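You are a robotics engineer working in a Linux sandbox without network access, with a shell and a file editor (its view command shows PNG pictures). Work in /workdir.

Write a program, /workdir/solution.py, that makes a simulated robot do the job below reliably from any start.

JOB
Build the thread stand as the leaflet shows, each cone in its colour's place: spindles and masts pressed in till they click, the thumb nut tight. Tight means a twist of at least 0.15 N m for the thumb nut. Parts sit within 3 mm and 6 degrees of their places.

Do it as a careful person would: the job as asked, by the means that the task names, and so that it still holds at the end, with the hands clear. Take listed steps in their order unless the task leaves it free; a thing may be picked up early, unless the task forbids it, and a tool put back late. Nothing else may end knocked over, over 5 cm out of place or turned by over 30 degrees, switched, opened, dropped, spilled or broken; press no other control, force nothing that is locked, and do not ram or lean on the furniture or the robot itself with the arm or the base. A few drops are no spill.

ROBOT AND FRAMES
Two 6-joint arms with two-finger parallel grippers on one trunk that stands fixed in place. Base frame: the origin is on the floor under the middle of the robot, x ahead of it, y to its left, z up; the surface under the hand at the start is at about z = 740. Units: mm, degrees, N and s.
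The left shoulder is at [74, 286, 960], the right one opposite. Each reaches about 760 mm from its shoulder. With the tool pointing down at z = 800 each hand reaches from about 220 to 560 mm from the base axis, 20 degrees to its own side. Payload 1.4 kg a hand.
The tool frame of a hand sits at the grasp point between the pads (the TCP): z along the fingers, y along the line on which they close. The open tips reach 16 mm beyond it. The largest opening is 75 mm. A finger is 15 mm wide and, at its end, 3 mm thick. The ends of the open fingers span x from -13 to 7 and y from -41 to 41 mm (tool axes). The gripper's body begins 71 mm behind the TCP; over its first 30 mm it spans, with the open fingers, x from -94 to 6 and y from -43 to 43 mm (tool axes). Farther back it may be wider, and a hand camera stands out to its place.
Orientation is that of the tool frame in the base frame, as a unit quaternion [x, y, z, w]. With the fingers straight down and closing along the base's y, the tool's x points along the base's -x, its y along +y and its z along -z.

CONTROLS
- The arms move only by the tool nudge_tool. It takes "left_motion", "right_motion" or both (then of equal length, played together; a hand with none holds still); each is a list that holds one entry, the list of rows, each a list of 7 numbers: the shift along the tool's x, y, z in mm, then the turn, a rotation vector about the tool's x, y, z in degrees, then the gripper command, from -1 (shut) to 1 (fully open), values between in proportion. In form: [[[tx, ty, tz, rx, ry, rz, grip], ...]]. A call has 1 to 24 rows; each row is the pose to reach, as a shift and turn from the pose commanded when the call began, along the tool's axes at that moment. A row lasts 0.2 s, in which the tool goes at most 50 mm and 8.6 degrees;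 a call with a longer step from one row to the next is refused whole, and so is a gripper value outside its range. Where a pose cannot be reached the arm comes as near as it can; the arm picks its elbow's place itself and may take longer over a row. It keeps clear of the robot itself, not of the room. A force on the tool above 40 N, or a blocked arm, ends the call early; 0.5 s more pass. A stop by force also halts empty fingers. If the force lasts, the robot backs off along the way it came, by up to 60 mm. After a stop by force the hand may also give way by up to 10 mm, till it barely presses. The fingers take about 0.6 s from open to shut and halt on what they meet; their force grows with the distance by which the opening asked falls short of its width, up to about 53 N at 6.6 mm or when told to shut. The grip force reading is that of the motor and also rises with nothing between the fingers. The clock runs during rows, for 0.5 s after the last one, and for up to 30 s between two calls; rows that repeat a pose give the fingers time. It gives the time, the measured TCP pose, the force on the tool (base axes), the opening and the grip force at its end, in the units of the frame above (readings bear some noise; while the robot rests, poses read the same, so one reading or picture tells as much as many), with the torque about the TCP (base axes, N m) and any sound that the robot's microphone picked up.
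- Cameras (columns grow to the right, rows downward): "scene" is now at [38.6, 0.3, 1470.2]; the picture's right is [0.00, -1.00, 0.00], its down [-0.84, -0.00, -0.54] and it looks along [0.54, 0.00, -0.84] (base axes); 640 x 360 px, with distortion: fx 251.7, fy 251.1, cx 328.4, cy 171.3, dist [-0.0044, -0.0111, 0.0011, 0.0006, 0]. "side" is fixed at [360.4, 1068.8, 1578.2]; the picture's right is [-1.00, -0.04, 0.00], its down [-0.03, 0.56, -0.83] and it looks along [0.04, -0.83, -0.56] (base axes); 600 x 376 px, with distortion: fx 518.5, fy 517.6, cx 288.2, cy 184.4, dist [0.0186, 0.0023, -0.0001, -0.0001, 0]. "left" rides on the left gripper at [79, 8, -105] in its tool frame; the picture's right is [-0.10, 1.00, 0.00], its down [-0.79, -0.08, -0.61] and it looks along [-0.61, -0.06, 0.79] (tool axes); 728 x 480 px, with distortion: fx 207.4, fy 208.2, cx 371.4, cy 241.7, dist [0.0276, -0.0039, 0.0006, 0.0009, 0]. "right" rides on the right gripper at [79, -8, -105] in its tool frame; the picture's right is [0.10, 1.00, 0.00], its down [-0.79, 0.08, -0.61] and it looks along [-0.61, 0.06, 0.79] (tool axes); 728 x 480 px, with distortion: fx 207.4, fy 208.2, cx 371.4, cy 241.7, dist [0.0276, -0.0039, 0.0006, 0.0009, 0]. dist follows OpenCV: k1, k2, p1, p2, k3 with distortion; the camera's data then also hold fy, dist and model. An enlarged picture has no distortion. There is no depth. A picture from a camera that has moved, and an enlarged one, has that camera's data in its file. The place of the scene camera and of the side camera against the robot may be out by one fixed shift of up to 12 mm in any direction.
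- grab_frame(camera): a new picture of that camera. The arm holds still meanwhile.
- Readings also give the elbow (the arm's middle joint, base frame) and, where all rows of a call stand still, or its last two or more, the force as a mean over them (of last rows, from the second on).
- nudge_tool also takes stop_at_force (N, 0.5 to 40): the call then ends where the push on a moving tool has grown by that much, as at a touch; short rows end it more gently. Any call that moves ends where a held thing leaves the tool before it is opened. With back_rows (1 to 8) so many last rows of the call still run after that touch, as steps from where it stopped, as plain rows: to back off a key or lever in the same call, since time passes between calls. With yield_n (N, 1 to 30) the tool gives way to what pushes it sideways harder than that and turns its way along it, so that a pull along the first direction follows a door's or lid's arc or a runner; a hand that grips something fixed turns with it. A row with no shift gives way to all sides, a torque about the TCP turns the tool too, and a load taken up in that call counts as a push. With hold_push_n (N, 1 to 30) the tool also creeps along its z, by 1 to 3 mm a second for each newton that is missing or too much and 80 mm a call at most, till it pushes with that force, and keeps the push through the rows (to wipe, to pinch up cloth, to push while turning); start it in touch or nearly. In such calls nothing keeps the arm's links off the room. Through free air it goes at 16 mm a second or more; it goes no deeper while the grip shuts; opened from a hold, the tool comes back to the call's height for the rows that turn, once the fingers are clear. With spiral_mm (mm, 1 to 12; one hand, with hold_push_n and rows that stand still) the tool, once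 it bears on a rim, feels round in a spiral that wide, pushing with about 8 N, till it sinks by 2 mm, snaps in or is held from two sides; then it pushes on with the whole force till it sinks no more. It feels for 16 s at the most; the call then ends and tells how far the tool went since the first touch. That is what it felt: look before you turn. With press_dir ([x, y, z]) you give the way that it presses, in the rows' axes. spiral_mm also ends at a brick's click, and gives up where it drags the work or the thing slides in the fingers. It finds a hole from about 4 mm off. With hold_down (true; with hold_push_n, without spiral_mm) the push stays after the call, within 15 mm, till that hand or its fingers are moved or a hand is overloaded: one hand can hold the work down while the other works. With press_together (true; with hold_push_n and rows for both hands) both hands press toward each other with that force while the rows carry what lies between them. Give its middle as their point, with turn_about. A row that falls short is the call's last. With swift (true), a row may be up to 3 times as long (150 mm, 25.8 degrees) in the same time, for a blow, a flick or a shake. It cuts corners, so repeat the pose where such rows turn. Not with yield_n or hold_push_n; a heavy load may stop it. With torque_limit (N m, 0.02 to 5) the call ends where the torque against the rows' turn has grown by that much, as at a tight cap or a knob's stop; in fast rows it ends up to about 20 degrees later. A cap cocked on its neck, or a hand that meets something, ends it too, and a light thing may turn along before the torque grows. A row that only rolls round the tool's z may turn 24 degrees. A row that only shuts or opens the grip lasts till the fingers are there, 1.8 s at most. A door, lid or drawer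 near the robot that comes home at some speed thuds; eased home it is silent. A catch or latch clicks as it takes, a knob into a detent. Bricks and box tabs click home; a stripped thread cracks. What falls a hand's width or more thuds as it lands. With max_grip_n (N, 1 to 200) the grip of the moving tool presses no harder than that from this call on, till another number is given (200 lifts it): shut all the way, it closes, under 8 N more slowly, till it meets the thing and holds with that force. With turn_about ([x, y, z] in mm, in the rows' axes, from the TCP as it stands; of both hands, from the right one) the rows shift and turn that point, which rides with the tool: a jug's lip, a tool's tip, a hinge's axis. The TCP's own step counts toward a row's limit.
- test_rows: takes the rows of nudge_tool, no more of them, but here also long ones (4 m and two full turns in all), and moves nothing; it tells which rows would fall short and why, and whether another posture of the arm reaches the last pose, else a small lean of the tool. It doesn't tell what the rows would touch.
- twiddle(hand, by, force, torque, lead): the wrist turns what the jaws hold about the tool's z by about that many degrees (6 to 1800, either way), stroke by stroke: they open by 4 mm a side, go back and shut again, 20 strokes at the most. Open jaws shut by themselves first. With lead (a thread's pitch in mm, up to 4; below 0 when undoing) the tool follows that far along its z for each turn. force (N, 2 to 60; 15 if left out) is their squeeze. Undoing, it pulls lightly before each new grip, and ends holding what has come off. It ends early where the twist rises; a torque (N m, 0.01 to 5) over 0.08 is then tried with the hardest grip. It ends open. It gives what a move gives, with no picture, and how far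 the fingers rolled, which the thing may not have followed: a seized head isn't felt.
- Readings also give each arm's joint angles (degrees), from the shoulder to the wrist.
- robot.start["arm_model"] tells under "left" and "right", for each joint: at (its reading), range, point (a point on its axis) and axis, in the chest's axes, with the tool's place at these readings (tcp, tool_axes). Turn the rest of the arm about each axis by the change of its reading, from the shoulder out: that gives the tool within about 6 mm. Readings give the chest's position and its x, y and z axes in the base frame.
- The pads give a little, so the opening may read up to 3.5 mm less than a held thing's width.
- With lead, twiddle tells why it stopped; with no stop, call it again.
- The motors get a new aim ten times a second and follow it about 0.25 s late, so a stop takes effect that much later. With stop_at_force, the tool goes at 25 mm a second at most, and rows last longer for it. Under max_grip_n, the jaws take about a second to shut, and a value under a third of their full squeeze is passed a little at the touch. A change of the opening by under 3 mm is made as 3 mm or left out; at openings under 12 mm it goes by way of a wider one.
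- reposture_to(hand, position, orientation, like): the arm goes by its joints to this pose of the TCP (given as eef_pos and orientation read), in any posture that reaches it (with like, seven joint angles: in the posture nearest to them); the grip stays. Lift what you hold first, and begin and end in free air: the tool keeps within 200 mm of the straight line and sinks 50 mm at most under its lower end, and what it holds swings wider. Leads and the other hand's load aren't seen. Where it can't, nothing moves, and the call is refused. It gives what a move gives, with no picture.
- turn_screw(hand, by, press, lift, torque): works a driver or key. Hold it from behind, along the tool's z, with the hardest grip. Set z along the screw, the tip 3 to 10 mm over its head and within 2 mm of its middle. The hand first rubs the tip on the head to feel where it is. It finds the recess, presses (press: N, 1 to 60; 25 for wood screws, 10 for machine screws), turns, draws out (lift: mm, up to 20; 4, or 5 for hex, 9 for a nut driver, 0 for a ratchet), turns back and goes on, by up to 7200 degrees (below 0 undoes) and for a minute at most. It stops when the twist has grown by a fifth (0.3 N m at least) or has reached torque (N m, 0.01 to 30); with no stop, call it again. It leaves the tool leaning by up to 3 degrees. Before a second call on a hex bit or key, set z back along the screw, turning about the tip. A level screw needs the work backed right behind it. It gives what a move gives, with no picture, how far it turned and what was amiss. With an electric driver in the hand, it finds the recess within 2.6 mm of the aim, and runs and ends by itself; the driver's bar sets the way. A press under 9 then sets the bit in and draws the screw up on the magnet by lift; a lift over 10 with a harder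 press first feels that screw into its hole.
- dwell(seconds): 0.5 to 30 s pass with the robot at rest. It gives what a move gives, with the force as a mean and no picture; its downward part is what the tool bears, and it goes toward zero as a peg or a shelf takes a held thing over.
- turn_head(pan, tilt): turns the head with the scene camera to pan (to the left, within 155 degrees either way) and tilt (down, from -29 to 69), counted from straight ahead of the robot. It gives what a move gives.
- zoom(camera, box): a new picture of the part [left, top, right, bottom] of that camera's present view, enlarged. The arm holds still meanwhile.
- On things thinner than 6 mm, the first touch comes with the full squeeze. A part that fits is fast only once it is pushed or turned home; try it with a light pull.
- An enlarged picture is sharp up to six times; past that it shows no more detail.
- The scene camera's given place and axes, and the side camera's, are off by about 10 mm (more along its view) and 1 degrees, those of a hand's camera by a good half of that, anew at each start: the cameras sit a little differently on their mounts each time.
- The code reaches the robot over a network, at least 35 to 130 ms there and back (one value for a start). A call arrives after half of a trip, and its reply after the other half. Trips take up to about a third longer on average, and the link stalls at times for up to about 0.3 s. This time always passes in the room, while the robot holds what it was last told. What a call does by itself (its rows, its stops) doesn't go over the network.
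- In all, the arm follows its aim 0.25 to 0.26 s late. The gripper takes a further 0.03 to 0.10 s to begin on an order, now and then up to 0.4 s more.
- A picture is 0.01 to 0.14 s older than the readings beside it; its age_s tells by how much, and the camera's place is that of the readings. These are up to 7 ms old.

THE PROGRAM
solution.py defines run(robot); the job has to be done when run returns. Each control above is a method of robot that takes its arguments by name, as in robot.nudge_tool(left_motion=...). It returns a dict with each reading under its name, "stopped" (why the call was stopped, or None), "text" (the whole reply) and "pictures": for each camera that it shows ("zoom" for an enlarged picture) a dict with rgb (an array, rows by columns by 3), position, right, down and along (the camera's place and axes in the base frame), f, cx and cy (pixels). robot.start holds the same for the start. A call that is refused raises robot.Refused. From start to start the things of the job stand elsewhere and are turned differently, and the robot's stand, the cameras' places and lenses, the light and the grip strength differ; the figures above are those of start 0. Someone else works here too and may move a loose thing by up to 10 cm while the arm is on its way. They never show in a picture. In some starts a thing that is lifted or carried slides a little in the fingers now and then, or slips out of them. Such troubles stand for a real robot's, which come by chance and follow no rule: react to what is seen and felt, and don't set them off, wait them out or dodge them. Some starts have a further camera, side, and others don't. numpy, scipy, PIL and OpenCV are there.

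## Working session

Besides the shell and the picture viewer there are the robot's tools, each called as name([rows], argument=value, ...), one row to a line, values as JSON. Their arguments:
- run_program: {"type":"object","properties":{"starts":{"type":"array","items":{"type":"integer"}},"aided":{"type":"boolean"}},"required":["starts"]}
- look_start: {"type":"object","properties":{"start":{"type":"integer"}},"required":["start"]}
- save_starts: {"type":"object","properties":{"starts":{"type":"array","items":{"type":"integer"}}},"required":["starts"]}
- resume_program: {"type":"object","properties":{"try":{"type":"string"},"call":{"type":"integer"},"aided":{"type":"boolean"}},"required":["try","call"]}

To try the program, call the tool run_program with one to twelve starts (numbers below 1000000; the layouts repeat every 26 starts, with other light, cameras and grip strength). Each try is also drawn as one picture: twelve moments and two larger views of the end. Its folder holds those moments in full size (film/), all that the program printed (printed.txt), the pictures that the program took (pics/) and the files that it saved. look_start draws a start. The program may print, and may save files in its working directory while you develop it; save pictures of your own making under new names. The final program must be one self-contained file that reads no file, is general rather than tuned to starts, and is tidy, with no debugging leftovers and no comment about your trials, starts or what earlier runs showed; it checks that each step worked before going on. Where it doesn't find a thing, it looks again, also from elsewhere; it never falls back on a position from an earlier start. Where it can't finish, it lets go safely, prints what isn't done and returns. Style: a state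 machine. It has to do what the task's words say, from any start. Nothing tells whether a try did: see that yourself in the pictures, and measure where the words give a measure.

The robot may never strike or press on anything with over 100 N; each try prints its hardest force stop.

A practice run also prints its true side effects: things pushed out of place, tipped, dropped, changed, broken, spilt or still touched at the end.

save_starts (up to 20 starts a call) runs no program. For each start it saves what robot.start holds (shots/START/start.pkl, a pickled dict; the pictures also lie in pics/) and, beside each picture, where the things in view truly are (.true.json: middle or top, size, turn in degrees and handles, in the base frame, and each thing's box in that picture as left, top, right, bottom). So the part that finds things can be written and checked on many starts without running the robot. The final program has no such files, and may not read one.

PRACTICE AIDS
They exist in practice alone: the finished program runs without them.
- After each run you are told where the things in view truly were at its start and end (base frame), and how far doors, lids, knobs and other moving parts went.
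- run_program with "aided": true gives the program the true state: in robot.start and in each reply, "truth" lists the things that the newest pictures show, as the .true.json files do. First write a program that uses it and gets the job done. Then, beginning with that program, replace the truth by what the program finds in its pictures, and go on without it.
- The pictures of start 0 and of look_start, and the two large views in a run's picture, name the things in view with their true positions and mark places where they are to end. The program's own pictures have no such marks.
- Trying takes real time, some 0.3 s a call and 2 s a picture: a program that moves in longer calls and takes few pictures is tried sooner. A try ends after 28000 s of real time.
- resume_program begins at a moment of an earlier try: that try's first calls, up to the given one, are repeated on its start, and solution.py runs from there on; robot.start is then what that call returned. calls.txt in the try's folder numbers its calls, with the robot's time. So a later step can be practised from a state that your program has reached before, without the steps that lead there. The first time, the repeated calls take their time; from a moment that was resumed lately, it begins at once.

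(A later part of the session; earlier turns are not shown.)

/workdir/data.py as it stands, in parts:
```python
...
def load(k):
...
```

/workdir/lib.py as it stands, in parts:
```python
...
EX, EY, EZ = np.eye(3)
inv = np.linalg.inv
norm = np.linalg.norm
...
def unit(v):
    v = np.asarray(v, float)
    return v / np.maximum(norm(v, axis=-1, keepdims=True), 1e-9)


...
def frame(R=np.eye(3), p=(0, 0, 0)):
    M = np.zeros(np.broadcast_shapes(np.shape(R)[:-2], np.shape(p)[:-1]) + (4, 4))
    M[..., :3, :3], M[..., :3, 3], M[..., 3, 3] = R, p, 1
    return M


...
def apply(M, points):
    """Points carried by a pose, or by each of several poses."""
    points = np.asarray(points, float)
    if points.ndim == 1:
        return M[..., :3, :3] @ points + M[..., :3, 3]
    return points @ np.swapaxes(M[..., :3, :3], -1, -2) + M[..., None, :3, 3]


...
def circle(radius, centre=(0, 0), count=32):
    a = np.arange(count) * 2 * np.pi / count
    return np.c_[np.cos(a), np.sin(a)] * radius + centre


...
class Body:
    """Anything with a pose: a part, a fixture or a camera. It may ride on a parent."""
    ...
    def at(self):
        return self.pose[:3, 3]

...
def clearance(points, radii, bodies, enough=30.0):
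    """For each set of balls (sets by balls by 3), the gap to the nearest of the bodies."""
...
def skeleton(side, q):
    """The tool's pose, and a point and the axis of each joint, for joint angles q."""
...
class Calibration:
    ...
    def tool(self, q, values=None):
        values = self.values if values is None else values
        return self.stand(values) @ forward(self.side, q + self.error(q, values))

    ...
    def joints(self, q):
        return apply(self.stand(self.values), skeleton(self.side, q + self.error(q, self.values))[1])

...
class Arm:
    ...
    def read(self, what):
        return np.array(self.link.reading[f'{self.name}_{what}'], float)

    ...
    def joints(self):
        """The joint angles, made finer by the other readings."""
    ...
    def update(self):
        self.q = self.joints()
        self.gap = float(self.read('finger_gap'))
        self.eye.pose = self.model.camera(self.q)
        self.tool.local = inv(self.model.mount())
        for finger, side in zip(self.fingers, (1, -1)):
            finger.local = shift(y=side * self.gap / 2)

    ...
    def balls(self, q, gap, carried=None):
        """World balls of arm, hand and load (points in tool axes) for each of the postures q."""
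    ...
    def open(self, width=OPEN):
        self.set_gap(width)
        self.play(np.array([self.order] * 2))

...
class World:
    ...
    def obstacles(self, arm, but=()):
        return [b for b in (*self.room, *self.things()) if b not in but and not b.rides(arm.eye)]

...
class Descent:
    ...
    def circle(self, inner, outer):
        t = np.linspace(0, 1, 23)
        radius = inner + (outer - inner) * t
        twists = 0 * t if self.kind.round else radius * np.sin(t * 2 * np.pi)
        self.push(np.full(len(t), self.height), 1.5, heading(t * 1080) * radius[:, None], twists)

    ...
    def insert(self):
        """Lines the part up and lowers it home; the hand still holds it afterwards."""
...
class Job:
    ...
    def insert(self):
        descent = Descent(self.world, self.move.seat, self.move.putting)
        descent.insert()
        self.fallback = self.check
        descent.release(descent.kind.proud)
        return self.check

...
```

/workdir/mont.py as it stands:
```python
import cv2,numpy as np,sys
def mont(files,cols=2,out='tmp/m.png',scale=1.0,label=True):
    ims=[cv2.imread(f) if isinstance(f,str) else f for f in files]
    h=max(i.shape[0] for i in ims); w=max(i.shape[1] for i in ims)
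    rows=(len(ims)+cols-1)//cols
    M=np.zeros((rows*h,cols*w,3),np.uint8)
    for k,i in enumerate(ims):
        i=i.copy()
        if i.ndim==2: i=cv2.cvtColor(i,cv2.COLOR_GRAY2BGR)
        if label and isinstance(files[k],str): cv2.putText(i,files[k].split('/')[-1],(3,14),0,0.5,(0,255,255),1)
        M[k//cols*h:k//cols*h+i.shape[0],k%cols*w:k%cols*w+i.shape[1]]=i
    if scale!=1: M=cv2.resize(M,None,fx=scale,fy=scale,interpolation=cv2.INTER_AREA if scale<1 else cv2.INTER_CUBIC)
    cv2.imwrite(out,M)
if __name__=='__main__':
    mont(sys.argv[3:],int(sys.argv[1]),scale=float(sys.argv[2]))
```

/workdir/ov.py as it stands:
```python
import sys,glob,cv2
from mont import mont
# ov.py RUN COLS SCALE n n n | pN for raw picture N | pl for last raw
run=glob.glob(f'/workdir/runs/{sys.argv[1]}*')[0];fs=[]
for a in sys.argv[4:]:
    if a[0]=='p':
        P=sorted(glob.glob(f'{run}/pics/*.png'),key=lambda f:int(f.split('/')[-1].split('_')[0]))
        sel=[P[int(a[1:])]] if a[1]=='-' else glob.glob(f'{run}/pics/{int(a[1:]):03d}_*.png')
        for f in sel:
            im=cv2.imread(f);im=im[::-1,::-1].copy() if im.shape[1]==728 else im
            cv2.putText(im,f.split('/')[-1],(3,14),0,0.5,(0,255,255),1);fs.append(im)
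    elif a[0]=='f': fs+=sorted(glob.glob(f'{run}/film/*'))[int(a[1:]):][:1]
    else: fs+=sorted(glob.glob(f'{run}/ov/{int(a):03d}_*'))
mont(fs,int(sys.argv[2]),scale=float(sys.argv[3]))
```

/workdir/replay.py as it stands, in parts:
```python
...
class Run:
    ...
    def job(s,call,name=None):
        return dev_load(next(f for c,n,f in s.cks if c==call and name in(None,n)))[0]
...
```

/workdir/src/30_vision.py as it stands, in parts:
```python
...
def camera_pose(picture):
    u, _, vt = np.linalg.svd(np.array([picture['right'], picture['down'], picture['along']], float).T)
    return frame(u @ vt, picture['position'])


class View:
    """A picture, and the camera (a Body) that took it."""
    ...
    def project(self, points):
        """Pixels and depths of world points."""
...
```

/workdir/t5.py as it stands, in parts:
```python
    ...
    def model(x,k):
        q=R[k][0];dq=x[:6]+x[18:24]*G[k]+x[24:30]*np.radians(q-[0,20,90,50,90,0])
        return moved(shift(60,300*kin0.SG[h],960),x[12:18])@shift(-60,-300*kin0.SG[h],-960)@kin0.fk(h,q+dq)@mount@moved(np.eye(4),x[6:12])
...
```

```bash
cd /workdir; grep -n -B7 -A2 "TROUBLE" runs/029_start59/say.txt | grep -v STATE | cut -c1-220; echo; grep -B7 -A2 "TROUBLE" runs/029_start67/say.txt | grep -v STATE | cut -c1-220
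```

```text
311-[306] fit81 locate sup 0.93/60 lens[0.0 -0.5 -0.2 -0.1 0.0 -0.0] base[0.0 0.0 0.0 0.0 0.0 0.0]
312-[306] fit82 cone sup 0.48/358 cone[6.7 7.5 -8.2 0.6 -3.8 -5.5]
313-[306] fit83 cone sup 0.54/352 cone[7.3 7.3 -7.6 0.3 -2.0 -5.1]
314-[309] push 0.8 -1.5 0.0 [-0.62 -0.36 -2.08 10.76  1.25 -1.12] [-1.2  0.2  1.5]
315-[313] fit84 locate sup 0.88/103 lens[0.0 -0.2 -0.0 -0.0 -0.0 0.0] base[0.0 0.0 0.0 0.0 0.0 0.0]
316-[313] fit85 cone sup 0.42/369 cone[2.4 6.1 -4.1 -0.1 0.9 -0.9]
317-[313] fit86 cone sup 0.43/371 cone[2.4 6.2 -4.2 4.3 1.3 -1.3]
318:[313] TROUBLE Lost('the pink cone is not where it was last seen')
--
358-[349] TEXT nudge_tool the left forearm leant on something, up to 9 N
359-[350] TEXT nudge_tool the left forearm leant on something, up to 9 N
360-[351] TEXT nudge_tool the left forearm leant on something, up to 9 N
361-[352] TEXT nudge_tool the left forearm leant on something, up to 9 N
362-[353] TEXT nudge_tool the left forearm leant on something, up to 9 N
363-[353] gap 38.6 miss [  9.81 -14.93   6.1   -1.67  -3.49  -1.37]
364-[354] TEXT nudge_tool the left forearm leant on something, up to 8 N
365:[354] TROUBLE Setback('the grip on the cone missed')
367-[355] TEXT dwell the left forearm leant on something, up to 8 N
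--
376-[360] TEXT nudge_tool the left forearm leant on something, up to 11 N
377-[361] TEXT nudge_tool the left forearm leant on something, up to 13 N
378-[362] TEXT nudge_tool the left forearm leant on something, up to 13 N
379-[363] TEXT nudge_tool the left forearm leant on something, up to 13 N
380-[364] TEXT nudge_tool the left forearm leant on something, up to 13 N
381-[364] gap 37.7 miss [  9.41 -18.99  11.51  -1.7   -3.28  -1.77]
382-[365] TEXT nudge_tool the left forearm leant on something, up to 13 N
383:[365] TROUBLE Setback('the grip on the cone missed')
385-[366] TEXT dwell the left forearm leant on something, up to 12 N
--
573-[542] push 0.9 3.0 0.0 [ 0.35  0.42  6.23  0.36 -0.28  0.11] [0.6 1.2 0.9]
574-[543] push 0.9 3.0 0.0 [ 0.63  0.51  6.12  0.12 -0.52 -0.22] [0.4 0.3 2.4]
575-[544] push 1.5 6.1 2.0 [ 1.61  0.16 -3.44 -0.15  1.08  0.32] [1.9 0.8 0. ]
577-[548] fit173 locate sup 0.76/126 lens[0.0 -0.9 -0.3 -0.2 0.1 -0.2] base[0.0 0.5 0.0 -0.0 0.0 0.1]
578-[548] fit174 guide sup 0.82/463 guide[1.3 0.3 2.7 -0.4 -6.0 0.5]
579-[548] SEATED guide True [ 1.29 -0.25  3.67] 6.0 yaw 0.4 950.9 T[566.0, -26.0, 1003.0] y-90.0 t6
580:[548] TROUBLE Setback('the guide does not sit in its place')

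[291] SURVEY base [534.16 -63.51 749.01] missing [] clutter 5
[291] MOVE holder [703.08 114.79 746.44] 15 l p43 az-30 d0 $2.3 -> seat l p30 az-34 d0 $1.4
[294] fit80 locate sup 0.99/69 lens[0.2 -0.1 0.5 -0.1 -0.1 0.1] base[0.0 0.0 0.0 0.0 0.0 0.0]
[294] fit81 holder sup 0.22/415 holder[-1.8 5.1 -2.2 -0.3 2.2 0.5]
[294] fit82 holder sup 0.21/413 holder[-1.4 10.1 -4.4 3.4 -9.4 -17.2]
[294] TROUBLE Lost('the holder is not where it was last seen')
--
[322] fit95 locate sup 0.91/171 lens[-0.1 0.5 -0.4 0.0 -0.0 0.2] base[-0.3 -0.0 0.0 0.0 -0.0 0.0]
[322] spot holder [ 918. -442.  749.] 0.34 0.0 [0. 0. 0.] 0.0
[322] spot holder [708. 106. 749.] 0.27 1.06 [694.73 115.83 757.44] 96.0
[322] TROUBLE Lost('the holder cannot be gripped where it seems to lie')
--
[419] TEXT nudge_tool the left forearm leant on something, up to 8 N
[420] TEXT nudge_tool the left forearm leant on something, up to 9 N
[421] TEXT nudge_tool the left forearm leant on something, up to 9 N
[422] TEXT nudge_tool the left forearm leant on something, up to 9 N
[423] TEXT nudge_tool the left forearm leant on something, up to 10 N
[423] gap 0.0 miss [18.55 -3.99 16.16 -0.81 -5.19  0.01]
[424] TEXT nudge_tool the left forearm leant on something, up to 9 N
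[424] TROUBLE Setback('the grip on the holder missed')
[425] TEXT dwell the left forearm leant on something, up to 9 N
--
[427] glance hol0.44/172
[427] MOVE holder [415.17  79.11 763.55] 94 l p49 az-112 d0 $2.5 -> seat l p37 az-46 d0 $2.1
[429] fit142 locate sup 0.99/51 lens[0.2 0.0 0.1 -0.0 -0.0 0.0] base[0.0 0.0 0.0 0.0 0.0 0.0]
[429] fit143 holder sup 0.46/383 holder[5.7 -8.7 -8.2 -2.5 -2.5 -4.9]
[429] fit144 holder sup 0.56/386 holder[9.7 -15.2 2.5 -7.0 0.2 -1.6]
[429] grip holder l p49 az-112 d0 $2.5 shift [ 12.36 -15.15  -8.79   0.01   0.06  -3.32]
[429] TROUBLE Setback('the holder lies otherwise than planned for')
[431] glance 
[431] TROUBLE Lost('the holder cannot be gripped where it seems to lie')
--
[523] fit184 holder sup 0.72/114 holder[0.3 -0.3 0.1 0.1 -0.2 1.2]
[523] gone []
[523] SURVEY base [533.23 -63.58 749.01] missing [] clutter 5
[523] MOVE pink cone [570.19 230.14 748.98] 1 l p40 az-10 d0 $0.7 -> seat l p40 az-41 d0 $0.7
[524] TEXT nudge_tool left hand out of reach, approached as far as the arm can: row 9 (row 9: the arm would meet the robot's body; short by 17.0 mm and 2.0 degrees)
[524] TROUBLE Setback('the left arm was stopped: out of reach')
```

```bash
cd /workdir; grep -c "leant" runs/02[6-9]*/say.txt | grep -v ":0"; grep -h "TEXT" runs/02[6-9]*/say.txt | sed 's/^\[[0-9]*\] //; s/[0-9.]\+/#/g' | sort | uniq -c | sort -rn | head -12; grep -E "MOVE|grip " runs/029_start59/say.txt | sed -n 19,34p | cut -c1-170;  grep -E "MOVE|grip " runs/029_start67/say.txt | sed -n 17,34p | cut -c1-170; cat > tmp/f2.py <<'E'
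import sys;sys.path.insert(0,'/workdir')
from replay import *
for run,call,ck in(('029_start59',352,354),('029_start67',422,424)):
    r=Run(run);j=r.job(ck);w=j.world;w.link.reading=r.log[call-1][2]
    for a in w.arms:a.update()
    a=w.arms[0];print(a.q,a.model.joints(a.q).round(),a.tool.at,a.read('ft_force'))
    b=a.balls(a.q[None],a.gap)
    for t in w.obstacles(a):
        c=clearance(*b,[t],60.)[0]
        if c<50:print('  ',t.kind,t.at,c.round(1))
E
python3 tmp/f2.py
```

```text
runs/029_start59/say.txt:22
runs/029_start67/say.txt:8
     58 TEXT nudge_tool heard: snap
     27 TEXT nudge_tool the left forearm leant on something, up to # N
      8 TEXT nudge_tool right hand out of reach, approached as far as the arm can: row # (row #: the arm would meet the other arm; short by # mm and # degrees)
      3 TEXT dwell the left forearm leant on something, up to # N
      1 TEXT nudge_tool left hand out of reach, approached as far as the arm can: row # (row #: the arm would meet the robot's body; short by # mm and # degrees)
      1 TEXT nudge_tool heard: thud
[268] grip holder l p45 az-14 d0 $0.8 shift [ 0.61  0.56 -0.23 -0.21 -0.74  0.23]
[292] MOVE pink cone [619.21 450.48 768.25] 94 l p51 az82 d0 $11.7 -> [428.34 294.38 776.8 ] l p52 az-83 d0 $4.0
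[296] grip cone l p51 az82 d0 $11.7 shift [ 2.5   3.85 -2.75  0.11 -0.06 -0.38]
[331] MOVE pink cone [491.3  379.39 776.53] 95 l p75 az4 d0 $3.3 -> [453.6  293.17 776.8 ] l p75 az-83 d0 $3.6
[333] grip cone l p75 az4 d0 $3.3 shift [ 2.35  0.87 -1.93 -0.41 -0.09  0.3 ]
[346] MOVE pink cone [452.29 294.09 775.19] 94 l p53 az96 d0 $1.5 -> seat l p32 az-30 d0 $0.7
[348] grip cone l p53 az96 d0 $1.5 shift [ 0.02 -1.23  0.96  0.2   0.08 -0.41]
[354] TROUBLE Setback('the grip on the cone missed')
[357] MOVE pink cone [452.82 292.91 776.41] 94 l p53 az95 d0 $1.5 -> seat l p32 az-30 d0 $0.7
[359] grip cone l p53 az95 d0 $1.5 shift [ 7.3   2.95 -0.45  0.19 -0.18  3.44]
[365] TROUBLE Setback('the grip on the cone missed')
[368] MOVE pink cone [455.88 295.24 776.16] 95 l p51 az85 d0 $1.6 -> seat l p32 az-30 d0 $0.7
[370] grip cone l p51 az85 d0 $1.6 shift [ 4.61  1.96 -0.24  0.23 -0.1   2.87]
[393] MOVE navy cone [658.12 205.71 749.43] 0 l p40 az-11 d0 $0.7 -> seat l p40 az-20 d0 $0.7
[395] grip cone l p40 az-11 d0 $0.7 shift [ 3.53  1.   -1.18 -0.17  0.65  0.22]
[410] MOVE yellow cone [489.38 497.72 740.  ] 0 l p40 az20 d0 $0.8 -> seat l p40 az-10 d0 $1.1
[245] grip holder l p37 az-29 d0 $1.0 shift [ 1.42  1.83 -0.67  0.03 -0.09  0.34]
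[291] MOVE holder [703.08 114.79 746.44] 15 l p43 az-30 d0 $2.3 -> seat l p30 az-34 d0 $1.4
[359] MOVE holder [689.47 114.09 759.64] 94 l p41 az1 d0 $6.2 -> [419.34 220.6  764.85] l p42 az-98 d0 $5.5
[361] grip holder l p41 az1 d0 $6.2 shift [ 7.17 -1.64 -4.    0.22  0.12 -0.26]
[375] MOVE holder [420.38 -79.19 764.88] 95 r p65 az-41 d0 $4.6 -> [420.01  81.21 764.85] r p65 az69 d0 $4.2
[379] grip holder r p65 az-41 d0 $4.6 shift [ 1.31  0.09  0.4   0.14 -0.24 -0.55]
[416] MOVE holder [416.24  77.28 764.29] 95 l p48 az-112 d0 $2.5 -> seat l p37 az-46 d0 $2.1
[418] grip holder l p48 az-112 d0 $2.5 shift [-1.05  1.75 -0.08  1.07 -0.26 -0.08]
[424] TROUBLE Setback('the grip on the holder missed')
[427] MOVE holder [415.17  79.11 763.55] 94 l p49 az-112 d0 $2.5 -> seat l p37 az-46 d0 $2.1
[429] grip holder l p49 az-112 d0 $2.5 shift [ 12.36 -15.15  -8.79   0.01   0.06  -3.32]
[453] MOVE holder [421.43  58.18 766.12] 95 r p42 az65 d0 $4.2 -> [396.37 215.35 764.85] r p42 az64 d0 $4.2
[456] grip holder r p42 az65 d0 $4.2 shift [ 2.43  2.1  -1.69  0.13  0.13  0.05]
[469] MOVE holder [398.49 214.77 765.  ] 94 l p48 az-117 d0 $1.6 -> seat l p37 az-34 d0 $1.2
[473] grip holder l p48 az-117 d0 $1.6 shift [-5.53  0.45 -0.08  0.81 -0.67 -0.06]
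[523] MOVE pink cone [570.19 230.14 748.98] 1 l p40 az-10 d0 $0.7 -> seat l p40 az-41 d0 $0.7
[526] MOVE pink cone [570.19 230.14 748.98] 1 l p40 az-10 d0 $0.7 -> seat l p40 az-41 d0 $0.7
[530] grip cone l p40 az-10 d0 $0.7 shift [-0.31  1.43 -0.17 -0.13  0.28 -0.31]
[ 28.4   63.7   67.77  68.19 119.7  -46.73] [[  69.  287.  961.]
 [  87.  278.  961.]
 [ 296.  168. 1078.]
 [ 494.   65.  961.]
 [ 475.   75.  890.]
 [ 475.   75.  890.]] [470.87 206.82 779.18] [-0.3 -4.2  3.9]
   table [  0.   0. 740.] 21.0
   mat [555.89  -1.99 749.  ] 12.0
   base [553.56 -28.31 749.01] 14.9
   spindle [553.41  56.69 754.99] 25.1
   holder [553.85  56.57 772.88] 17.1
   dish [554.    56.02 768.51] 11.2
   cone [452.82 292.91 776.41] 2.7
[ 6.93 55.42 85.47 44.88 49.64 75.  ] [[  66.  295.  958.]
 [  86.  292.  959.]
 [ 302.  265. 1107.]
 [ 502.  241.  955.]
 [ 492.  243.  881.]
 [ 492.  243.  881.]] [446.86 109.08 782.94] [0.4 0.  5.7]
   table [  0.   0. 740.] 25.9
   mat [531.23 -54.79 749.  ] 16.9
   base [533.56 -63.56 749.01] 42.6
   cone [533.36 136.15 748.97] 1.1
   cone [570.19 230.14 748.98] 14.0
   holder [415.17  79.11 763.55] -0.9
```

```bash
cd /workdir; ls runs/029_start59/ runs/029_start59/film; grep -E "^\[(34[5-9]|35[0-7]|369|37[0-5])\]" runs/029_start59/say.txt | cut -c1-200; cat >> tmp/f2.py <<'E'
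    for t in w.obstacles(a):
        if t.kind in('dish','cone','holder','spindle'):
            c=np.array([clearance(b[0][:,k:k+1],b[1][k:k+1],[t],60.)[0] for k in range(len(b[1]))]);k=c.argmin()
            if c[k]<30:print(t.kind,k,len(c),b[0][0,k],b[1][k],c[k])
    print(r.log[call-1][2]['text'])
E
python3 tmp/f2.py | grep -v "^  " | cut -c1-200; sed -n '/^def clearance/,/^$/p' src/20_shape.py
```

```text
runs/029_start59/:
calls.txt
ck
film
film.png
log.pkl
ov
pics
printed.txt
say.txt
sights
solution.py
survey0028.jpg
survey0331.jpg
survey0832.jpg

runs/029_start59/film:
00_0s.png
01_45s.png
02_101s.png
03_147s.png
04_216s.png
05_344s.png
06_478s.png
07_743s.png
08_873s.png
09_1023s.png
10_1261s.png
11_1451s.png
[345] fit103 locate sup 0.91/123 lens[0.1 -0.1 0.1 -0.1 0.0 -0.1] base[-0.1 0.1 -0.0 -0.0 0.0 0.0]
[345] fit104 cone sup 0.70/315 cone[-1.3 0.9 -1.6 -0.6 -0.5 -0.1]
[345] STATE choose tries 3 t 573.9
[346] glance 
[346] STATE take tries 4 t 573.9
[346] MOVE pink cone [452.29 294.09 775.19] 94 l p53 az96 d0 $1.5 -> seat l p32 az-30 d0 $0.7
[348] fit105 locate sup 0.98/71 lens[0.5 -0.3 0.2 -0.1 -0.4 -0.0] base[0.0 0.0 0.0 0.0 0.0 0.0]
[348] fit106 cone sup 0.78/203 cone[0.5 -1.2 1.2 0.2 0.1 -0.4]
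[348] grip cone l p53 az96 d0 $1.5 shift [ 0.02 -1.23  0.96  0.2   0.08 -0.41]
[349] TEXT nudge_tool the left forearm leant on something, up to 9 N
[350] TEXT nudge_tool the left forearm leant on something, up to 9 N
[351] TEXT nudge_tool the left forearm leant on something, up to 9 N
[352] TEXT nudge_tool the left forearm leant on something, up to 9 N
[353] TEXT nudge_tool the left forearm leant on something, up to 9 N
[353] gap 38.6 miss [  9.81 -14.93   6.1   -1.67  -3.49  -1.37]
[354] TEXT nudge_tool the left forearm leant on something, up to 8 N
[354] TROUBLE Setback('the grip on the cone missed')
[354] STATE recover tries 5 t 588.8
[355] TEXT dwell the left forearm leant on something, up to 8 N
[356] TEXT nudge_tool the left forearm leant on something, up to 8 N
[356] STATE choose tries 5 t 592.4
[357] glance 
[357] STATE take tries 6 t 592.4
[357] MOVE pink cone [452.82 292.91 776.41] 94 l p53 az95 d0 $1.5 -> seat l p32 az-30 d0 $0.7
[370] fit109 locate sup 0.98/69 lens[-0.2 0.1 -0.2 0.0 0.1 0.0] base[0.0 0.0 0.0 0.0 0.0 0.0]
[370] fit110 cone sup 0.77/202 cone[1.1 1.3 0.0 0.3 -0.1 2.8]
[370] grip cone l p51 az85 d0 $1.6 shift [ 4.61  1.96 -0.24  0.23 -0.1   2.87]
[371] TEXT nudge_tool the left forearm leant on something, up to 11 N
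[372] TEXT nudge_tool the left forearm leant on something, up to 10 N
[373] TEXT nudge_tool the left forearm leant on something, up to 11 N
[374] TEXT nudge_tool the left forearm leant on something, up to 11 N
[375] TEXT nudge_tool the left forearm leant on something, up to 11 N
[375] gap 39.6 miss [  7.28 -15.48   7.58  -1.3   -2.81  -1.6 ]
[ 28.4   63.7   67.77  68.19 119.7  -46.73] [[  69.  287.  961.]
 [  87.  278.  961.]
 [ 296.  168. 1078.]
 [ 494.   65.  961.]
 [ 475.   75.  890.]
 [ 475.   75.  890.]] [470.87 206.82 779.18] [-0.3 -4.2  3.9]
spindle 97 204 [505.58  95.27 789.04] 6.0 25.055246722449738
holder 100 204 [517.99  82.58 809.57] 6.0 17.123961257683327
dish 98 204 [518.16  96.39 789.94] 6.0 11.20020803867316
cone 47 204 [436.22 216.22 767.87] 1.2 2.6681795163371325
time: 585.1
left_eef_pos: [449.7, 214.5, 779.1]
left_orientation: [0.616, 0.728, 0.223, -0.203]
left_ft_force: [-0.3, -4.2, 3.9]
left_torque: [-0.13, -0.28, 0.03]
left_finger_gap: 66.4
left_grip_force: 0.1
left_joint angles: [28.4, 63.7, 0.0, 67.8, 68.2, 119.7, -46.7]
left_elbow: [286.0, 178.1, 1076.9]
right_eef_pos: [269.8, -500.2, 1032.8]
right_orientation: [0.337, 0.916, -0.077, 0.206]
right_ft_force: [0.6, -0.2, 0.3]
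right_torque: [0.01, -0.02, 0.03]
right_finger_gap: 75.0
right_grip_force: 0.0
right_joint angles: [-43.9, -8.9, 0.0, 101.7, 61.8, 88.7, -3.3]
right_elbow: [45.0, -285.0, 1221.1]
left joints allow a turn about the tool's z of: [70.0, -170.0]
the left forearm leant on something, up to 9 N
chest position: [-0.2, -0.1, 960.0]
chest axes: [[1.0, 0.0, 0.0001], [0.0, 1.0, 0.0002], [-0.0001, -0.0002, 1.0]]
head pan, tilt: [0.0, 54.9]
[ 6.93 55.42 85.47 44.88 49.64 75.  ] [[  66.  295.  958.]
 [  86.  292.  959.]
 [ 302.  265. 1107.]
 [ 502.  241.  955.]
 [ 492.  243.  881.]
 [ 492.  243.  881.]] [446.86 109.08 782.94] [0.4 0.  5.7]
cone 88 204 [498.62 146.71 813.25] 12.0 1.1192439219901331
cone 92 204 [528.22 216.88 801.4 ] 6.0 14.02155496419914
holder 5 204 [420.48 111.83 773.95] 1.5 -0.9020658931649932
time: 670.7
left_eef_pos: [449.9, 111.6, 786.4]
left_orientation: [-0.539, 0.767, -0.229, -0.261]
left_ft_force: [0.4, 0.0, 5.7]
left_torque: [-0.07, -0.35, -0.03]
left_finger_gap: 49.3
left_grip_force: 0.0
left_joint angles: [6.9, 55.4, 0.0, 85.5, 44.9, 49.6, 75.0]
left_elbow: [295.9, 271.0, 1110.0]
right_eef_pos: [268.9, -499.3, 1030.8]
right_orientation: [0.336, 0.917, -0.076, 0.204]
right_ft_force: [0.5, 0.5, 0.8]
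right_torque: [-0.01, 0.0, -0.02]
right_finger_gap: 49.6
right_grip_force: 0.1
right_joint angles: [-44.0, -9.0, 0.0, 102.2, 61.7, 88.5, -3.5]
right_elbow: [44.9, -284.8, 1221.0]
left joints allow a turn about the tool's z of: [200.0, -40.0]
the left forearm leant on something, up to 9 N
chest position: [-0.2, -0.1, 960.0]
chest axes: [[1.0, 0.0, 0.0002], [0.0, 1.0, 0.0], [-0.0002, 0.0, 1.0]]
head pan, tilt: [0.0, 55.1]
def clearance(points, radii, bodies, enough=30.0):
    """For each set of balls (sets by balls by 3), the gap to the nearest of the bodies."""
    flat = points.reshape(-1, 3)
    radii = np.broadcast_to(radii, points.shape[:2]).ravel()
    low, high = flat.min(0), flat.max(0)
    gaps = np.full(len(flat), enough)
    for body in bodies:
        middle, reach = body.middle, body.shape.ball[1] + enough
        if norm(middle - np.clip(middle, low, high)) > reach + radii.max():
            continue
        near = np.flatnonzero(((flat - middle) ** 2).sum(1) < (reach + radii) ** 2)
        if len(near):
            found = body.shape.distance(apply(inv(body.pose), flat[near])) - radii[near]
            gaps[near] = np.minimum(gaps[near], found)
    return gaps.reshape(points.shape[:2]).min(1)
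```

```bash
cd /workdir; cat > tmp/f3.py <<'E'
import sys;sys.path.insert(0,'/workdir')
from replay import *
for run,call,ck in(('029_start59',352,354),('029_start59',363,365),('029_start59',374,376),('029_start67',422,424)):
    r=Run(run);j=r.job(ck if any(c==ck for c,_,_ in r.cks) else 368);w=j.world;w.link.reading=r.log[call-1][2]
    for a in w.arms:a.update()
    a=w.arms[0];T=a.tool.pose
    print(run,call,a.q,'F',a.read('ft_force'),a.read('torque'),'order-q',r.log[call][3][0]-a.q);print(T[:3].round(2))
    B=inv(T)
    for t in w.obstacles(a):
        if t.kind in('dish','cone','holder','spindle','base') and norm(t.at-T[:3,3])<260:
            P=apply(B@t.pose,t.shape.beads);k=norm(P-(-44,0,-130),axis=1).argmin()
            print('  ',t.kind,t.at.round(),'nearest in tool axes',P[k].round())
E
python3 tmp/f3.py; ls runs/008_start1/pics | grep png | sed -n 128,176p | tr '\n' ' '
```

```text
029_start59 352 [ 28.4   63.7   67.77  68.19 119.7  -46.73] F [-0.3 -4.2  3.9] [-0.13 -0.28  0.03] order-q [-2.65  2.37  1.53  3.85 -0.01 -0.03]
[[ -0.11   0.99   0.01 470.87]
 [  0.81   0.09   0.58 206.82]
 [  0.57   0.07  -0.82 779.18]]
   base [554. -28. 749.] nearest in tool axes [-111.   32.  -62.]
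   spindle [553.  57. 755.] nearest in tool axes [ -88.   72. -145.]
   spindle [554. -28. 755.] nearest in tool axes [-157.   65. -194.]
   cone [658. 206. 749.] nearest in tool axes [ 12. 173. -58.]
   holder [554.  57. 773.] nearest in tool axes [-110.   60. -119.]
   holder [554. -29. 773.] nearest in tool axes [-174.   53. -160.]
   dish [554.  56. 769.] nearest in tool axes [-117.   46.  -78.]
   dish [553. -29. 769.] nearest in tool axes [-181.   43. -123.]
   cone [453. 293. 776.] nearest in tool axes [-15. -13. -11.]
029_start59 363 [ 27.69  66.6   60.54  73.86 118.96 -44.4 ] F [-3.9 -3.3  5.5] [-0.09 -0.21  0.03] order-q [-3.46  3.49  1.76  2.06  0.12 -0.09]
[[ -0.15   0.99  -0.02 477.35]
 [  0.81   0.14   0.58 206.  ]
 [  0.57   0.07  -0.82 784.7 ]]
   base [554. -28. 749.] nearest in tool axes [-114.   19.  -58.]
   spindle [553.  57. 755.] nearest in tool axes [ -92.   58. -142.]
   spindle [554. -28. 755.] nearest in tool axes [-160.   46. -191.]
   cone [658. 206. 749.] nearest in tool axes [  4. 164. -58.]
   holder [554.  57. 773.] nearest in tool axes [-113.   46. -116.]
   holder [554. -29. 773.] nearest in tool axes [-176.   34. -157.]
   dish [554.  56. 769.] nearest in tool axes [-120.   32.  -75.]
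   dish [553. -29. 769.] nearest in tool axes [-183.   26. -120.]
   cone [456. 295. 776.] nearest in tool axes [-15. -11.  -4.]
029_start59 374 [ 28.08  63.65  68.29  64.47 124.04 -38.79] F [-1.2 -3.5  3.1] [-0.09 -0.16  0.  ] order-q [-3.19  2.86  0.98  2.59 -0.01  0.06]
[[ -0.28   0.96   0.08 479.32]
 [  0.78   0.18   0.61 211.2 ]
 [  0.56   0.23  -0.79 780.1 ]]
   base [554. -28. 749.] nearest in tool axes [-116.    8.  -65.]
   spindle [553.  57. 755.] nearest in tool axes [ -98.   59. -144.]
   spindle [554. -28. 755.] nearest in tool axes [-164.   44. -196.]
   cone [658. 206. 749.] nearest in tool axes [-18. 167. -46.]
   holder [554.  57. 773.] nearest in tool axes [-118.   41. -120.]
   holder [554. -29. 773.] nearest in tool axes [-179.   26. -163.]
   dish [554.  56. 769.] nearest in tool axes [-123.   22.  -81.]
   dish [553. -29. 769.] nearest in tool axes [-185.   13. -128.]
029_start67 422 [ 6.93 55.42 85.47 44.88 49.64 75.  ] F [0.4 0.  5.7] [-0.07 -0.35 -0.03] order-q [ 0.5   4.21  1.79  3.59  0.81 -0.1 ]
[[ -0.32  -0.93  -0.18 446.86]
 [ -0.7    0.36  -0.62 109.08]
 [  0.64  -0.07  -0.76 782.94]]
   base [534. -64. 749.] nearest in tool axes [ -4. -84.  25.]
   spindle [534. -64. 755.] nearest in tool axes [ 125. -144.   50.]
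   spindle [534.  21. 755.] nearest in tool axes [  66. -113.   -3.]
   cone [533. 136. 749.] nearest in tool axes [-16. -60. -89.]
   cone [570. 230. 749.] nearest in tool axes [ -72.  -60. -137.]
   holder [534.  22. 773.] nearest in tool axes [  38. -113.    9.]
   holder [534. -63. 773.] nearest in tool axes [  99. -142.   62.]
   dish [535.  21. 769.] nearest in tool axes [ 18. -91.  28.]
   dish [535. -64. 769.] nearest in tool axes [  71. -130.   77.]
   holder [415.  79. 764.] nearest in tool axes [-12.  16.   4.]
```

```bash
cd /workdir; cat > tmp/f4.py <<'E'
import sys;sys.path.insert(0,'/workdir')
from replay import *
d=pickle.load(open('shots/0/start.pkl','rb'))
ims=[]
for k in range(0,40):
    d=pickle.load(open(f'shots/{k}/start.pkl','rb'))
    if 'side' not in d['pictures']: continue
    p=d['pictures']['side'];v=View(p,Body('lens',camera_pose(p)))
    q=np.array(d['left_joint angles'])[[0,1,3,4,5,6]];T,P,A=skeleton(1,q)
    S=5;c=v.project(P[4])[0].astype(int);
    im=cv2.resize(v.rgb[:,:,::-1],None,fx=S,fy=S,interpolation=cv2.INTER_CUBIC)
    for pt in [*P[2:5],T[:3,3]]+[P[4]+A[4]*t for t in(30,60,90)]:
        u=(v.project(pt)[0]+.5)*S;cv2.circle(im,tuple(u.astype(int)),3,(0,0,255),-1)
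    im=cv2.copyMakeBorder(im,400,400,400,400,0)
    ims.append(im[c[1]*S+400-250:c[1]*S+400+330,c[0]*S+400-220:c[0]*S+400+330]);print(k,q,v.project(P[4])[1],v.f)
    if len(ims)==2:break
cv2.imwrite('tmp/m.png',np.hstack(ims))
E
python3 tmp/f4.py; ls runs/008_start1/pics | wc -l
```

```text
0 [43.6 16.1 88.2 75.6 89.7 43.5] 1078.161287616481 [518.5 517.6]
1 [-30.3   5.4  88.5  85.6  90.5 -30.2] 467.1623284667147 [374.8 374.1]
162
```

View /workdir/tmp/m.png

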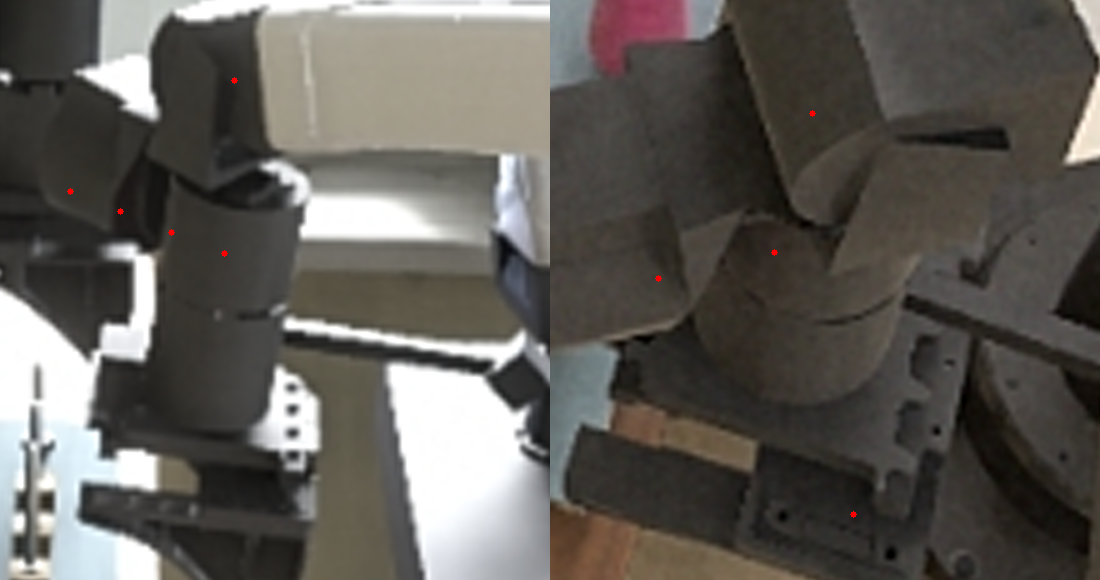

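```bash
cd /workdir; cat > tmp/f3.py <<'E'
import sys;sys.path.insert(0,'/workdir')
from replay import *
for run,call,ck in(('029_start59',352,354),('029_start59',363,365),('029_start59',374,368),('029_start67',422,424)):
    r=Run(run);j=r.job(ck);w=j.world;w.link.reading=r.log[call-1][2]
    for a in w.arms:a.update()
    a=w.arms[0];P=a.model.joints(a.q)
    up=unit(P[3]-P[4]);side=unit(np.cross(EZ,(P[4]-P[0])*(1,1,0)));out=np.cross(side,up)
    B=inv(frame(np.c_[out,side,up],P[4]))
    for t in w.obstacles(a):
        if t.kind in('cone','holder','spindle') and norm(t.at-P[4])<200:
            Q=apply(B@t.pose,np.vstack([t.shape.beads,t.shape.tips]));k=norm(Q-(65,0,0),axis=1).argmin()
            print(run,call,t.kind,t.at.round(),'out/side/up',Q[k].round())
E
python3 tmp/f3.py; sed -n 75,140p src/40_kinematics.py
```

```text
029_start59 352 spindle [553.  57. 755.] out/side/up [ 85.  18. -11.]
029_start59 352 spindle [554. -28. 755.] out/side/up [122. -53.  -3.]
029_start59 352 holder [554.  57. 773.] out/side/up [ 90.  11. -47.]
029_start59 352 holder [554. -29. 773.] out/side/up [127. -47. -36.]
029_start59 363 spindle [553.  57. 755.] out/side/up [ 76.  12. -18.]
029_start59 363 spindle [554. -28. 755.] out/side/up [113. -59.  -9.]
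029_start59 363 holder [554.  57. 773.] out/side/up [ 87.   2. -52.]
029_start59 363 holder [554. -29. 773.] out/side/up [117. -54. -42.]
    MEMORY = 60.0

    def __init__(self, side, mount, q):
        self.side = side
        self.nominal = mount
        self.values = np.zeros(len(self.PRIOR))
        self.cov = np.diag(self.PRIOR ** 2)
        self.last = q

    def stand(self, values):
        root = frame(p=ROOT * (1, self.side, 1))
        return moved(root, values[self.STAND]) @ inv(root)

    def mount(self, values=None):
        return moved(self.nominal, (self.values if values is None else values)[self.MOUNT])

    def error(self, q, values):
        """True less read joint angles."""
        tool, points, axes = skeleton(self.side, q)
        lever = apply(tool, (-40, 0, -110))[..., None, :] - points
        weight = (np.cross(lever, (0, 0, -0.011)) * axes).sum(-1)
        return (values[self.ZERO] + values[self.LOCAL] + values[self.SAG] * weight
                + values[self.GAIN] * np.radians(q - np.array([0, 30, 80, 40, 90, 0])))

    def tool(self, q, values=None):
        values = self.values if values is None else values
        return self.stand(values) @ forward(self.side, q + self.error(q, values))

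    def camera(self, q, values=None):
        return self.tool(q, values) @ self.mount(values)

    def joints(self, q):
        return apply(self.stand(self.values), skeleton(self.side, q + self.error(q, self.values))[1])

    def jacobian(self, q, point):
        return jacobian(self.side, q + self.error(q, self.values), apply(inv(self.stand(self.values)), point))

    def solve(self, pose):
        """The joint readings at which the tool truly has this pose."""
        true = inverse(self.side, inv(self.stand(self.values)) @ pose)
        q = true - self.error(true - self.values[self.ZERO], self.values)
        return np.where(slack(true)[..., None] > -2, q, np.nan)

    def slope(self, q):
        nudges = self.values + np.eye(len(self.values)) * 0.05
        return change(self.camera(q), np.array([self.camera(q, v) for v in nudges])).T / 0.05

    def expect(self, q):
        """How the camera's pose depends on the values; what was learnt locally fades with the way gone since."""
        keep = np.ones(len(self.values))
        keep[self.LOCAL] = np.exp(-(norm(q - self.last) + 1) / self.MEMORY)
        self.values = self.values * keep
        self.cov = self.cov * np.outer(keep, keep) + np.diag(self.PRIOR ** 2 * (1 - keep ** 2))
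        self.last = q
        return self.slope(q)

    def doubt(self, H):
        return H @ self.cov @ H.T + self.NOISE

    def learn(self, H, step, posterior):
        prior = self.doubt(H)
        gain = self.cov @ H.T @ inv(prior)
        self.values = self.values + gain @ step
        self.cov = self.cov - gain @ (prior - posterior) @ gain.TTraceback (most recent call last):
  File "/workdir/tmp/f3.py", line 4, in <module>
    r=Run(run);j=r.job(ck);w=j.world;w.link.reading=r.log[call-1][2]
                 ~~~~~^^^^
  File "/workdir/replay.py", line 19, in job
    return dev_load(next(f for c,n,f in s.cks if c==call and name in(None,n)))[0]
                    ~~~~^^^^^^^^^^^^^^^^^^^^^^^^^^^^^^^^^^^^^^^^^^^^^^^^^^^^^
StopIteration
```

```bash
cd /workdir; sed -i "s/('029_start59',374,368)/('029_start59',374,365)/" tmp/f3.py; python3 tmp/f3.py | tail -7; grep -E "^\[37[5-9]|^\[38[0-9]" runs/029_start59/say.txt | grep -v fit | cut -c1-150 | head
```

```text
029_start59 363 holder [554. -29. 773.] out/side/up [117. -54. -42.]
029_start59 374 spindle [553.  57. 755.] out/side/up [ 81.  15. -14.]
029_start59 374 spindle [554. -28. 755.] out/side/up [118. -56.  -8.]
029_start59 374 holder [554.  57. 773.] out/side/up [ 84.   8. -50.]
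029_start59 374 holder [554. -29. 773.] out/side/up [121. -51. -41.]
029_start67 422 cone [533. 136. 749.] out/side/up [ 63. -83. -28.]
029_start67 422 cone [570. 230. 749.] out/side/up [ 71.  -1. -18.]
[375] TEXT nudge_tool the left forearm leant on something, up to 11 N
[375] gap 39.6 miss [  7.28 -15.48   7.58  -1.3   -2.81  -1.6 ]
[376] TEXT nudge_tool the left forearm leant on something, up to 9 N
[376] STATE carry tries 8 t 621.5
[377] in hand True [  3.63 -21.29   8.26  -2.4   -0.32  -5.22] 39.6
[377] STATE insert tries 8 t 621.5
[382] aligned 1 [ -1.01 -13.78  13.6   -8.53 -10.81  -1.15] [  0.28  -1.17  84.87  -0.32  -0.05 -49.23]
[384] aligned 1 [  1.02  -1.38   4.4   -8.82 -12.17   0.32] [ -0.38  -0.83  84.19   0.04  -0.01 -48.21]
[386] aligned 1 [-3.57  4.61 -8.14 -1.19 -1.42 -0.39] [ -0.44   0.1   83.76   0.02   0.25 -48.01]
[388] glided [  0.19   0.31   0.22   0.08  -0.04 -48.05]
```

```bash
cd /workdir; sed -n 296,322p runs/029_start59/say.txt | cut -c1-170; python3 ov.py 029_start59 2 0.7 fit78 fit80 fit83 fit86 2>&1 | tail -1
```

```text
[291] SEATED holder True [-0.24 -0.24  0.11] 0.8 yaw -0.7 497.3 T[530.0, -112.0, 795.0] y90.0 t0
[291] STATE choose tries 0 t 497.3
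[292] glance 
[292] STATE take tries 1 t 497.3
[292] MOVE pink cone [619.21 450.48 768.25] 94 l p51 az82 d0 $11.7 -> [428.34 294.38 776.8 ] l p52 az-83 d0 $4.0
[295] fit76 locate sup 0.99/6 lens[-0.1 -0.5 -0.6 -0.1 0.1 -0.0] base[0.0 0.0 0.0 0.0 0.0 0.0]
[296] fit77 locate sup 0.99/94 lens[0.8 -0.6 -0.0 -0.1 -0.2 0.1] base[0.0 0.0 0.0 0.0 0.0 0.0]
[296] fit78 cone sup 0.70/404 cone[2.0 3.8 -2.9 0.1 -0.1 -0.4]
[296] grip cone l p51 az82 d0 $11.7 shift [ 2.5   3.85 -2.75  0.11 -0.06 -0.38]
[301] gap 41.2 miss [ 6.04  1.74 12.45  1.11 -1.45 -0.01]
[302] STATE carry tries 1 t 523.0
[303] fit79 cone sup 0.49/367 cone[-7.6 3.9 -4.3 0.7 0.1 -6.3]
[303] fit80 cone sup 0.49/390 cone[-7.4 3.6 -4.8 5.0 0.9 -4.9]
[303] in hand False [-2.13  1.35 10.75  0.97  0.07  0.18] 41.2
[303] STATE stage tries 1 t 523.0
[306] fit81 locate sup 0.93/60 lens[0.0 -0.5 -0.2 -0.1 0.0 -0.0] base[0.0 0.0 0.0 0.0 0.0 0.0]
[306] fit82 cone sup 0.48/358 cone[6.7 7.5 -8.2 0.6 -3.8 -5.5]
[306] fit83 cone sup 0.54/352 cone[7.3 7.3 -7.6 0.3 -2.0 -5.1]
[309] push 0.8 -1.5 0.0 [-0.62 -0.36 -2.08 10.76  1.25 -1.12] [-1.2  0.2  1.5]
[313] fit84 locate sup 0.88/103 lens[0.0 -0.2 -0.0 -0.0 -0.0 0.0] base[0.0 0.0 0.0 0.0 0.0 0.0]
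[313] fit85 cone sup 0.42/369 cone[2.4 6.1 -4.1 -0.1 0.9 -0.9]
[313] fit86 cone sup 0.43/371 cone[2.4 6.2 -4.2 4.3 1.3 -1.3]
[313] TROUBLE Lost('the pink cone is not where it was last seen')
[313] STATE recover tries 2 t 540.0
[314] STATE survey tries 2 t 541.8
[331] fit87 base sup 0.92/249 base[-1.8 -0.1 0.0 -0.0 -0.0 0.1]
[331] fit88 silver mast sup 0.83/98 silver mast[-0.1 -0.1 -0.1 0.1 -0.0 -0.3]
ValueError: invalid literal for int() with base 10: 'it78'
```

View /workdir/tmp/m.png

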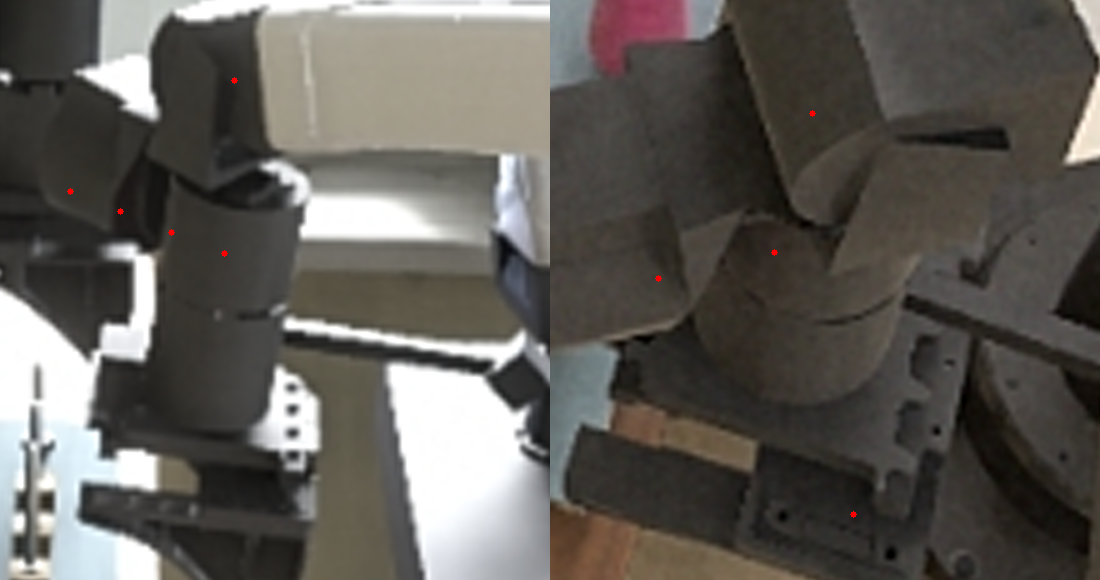

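```bash
cd /workdir; python3 ov.py 029_start59 2 0.7 78 80 83 86 2>&1 | tail -1
```

```text
(no output)
```

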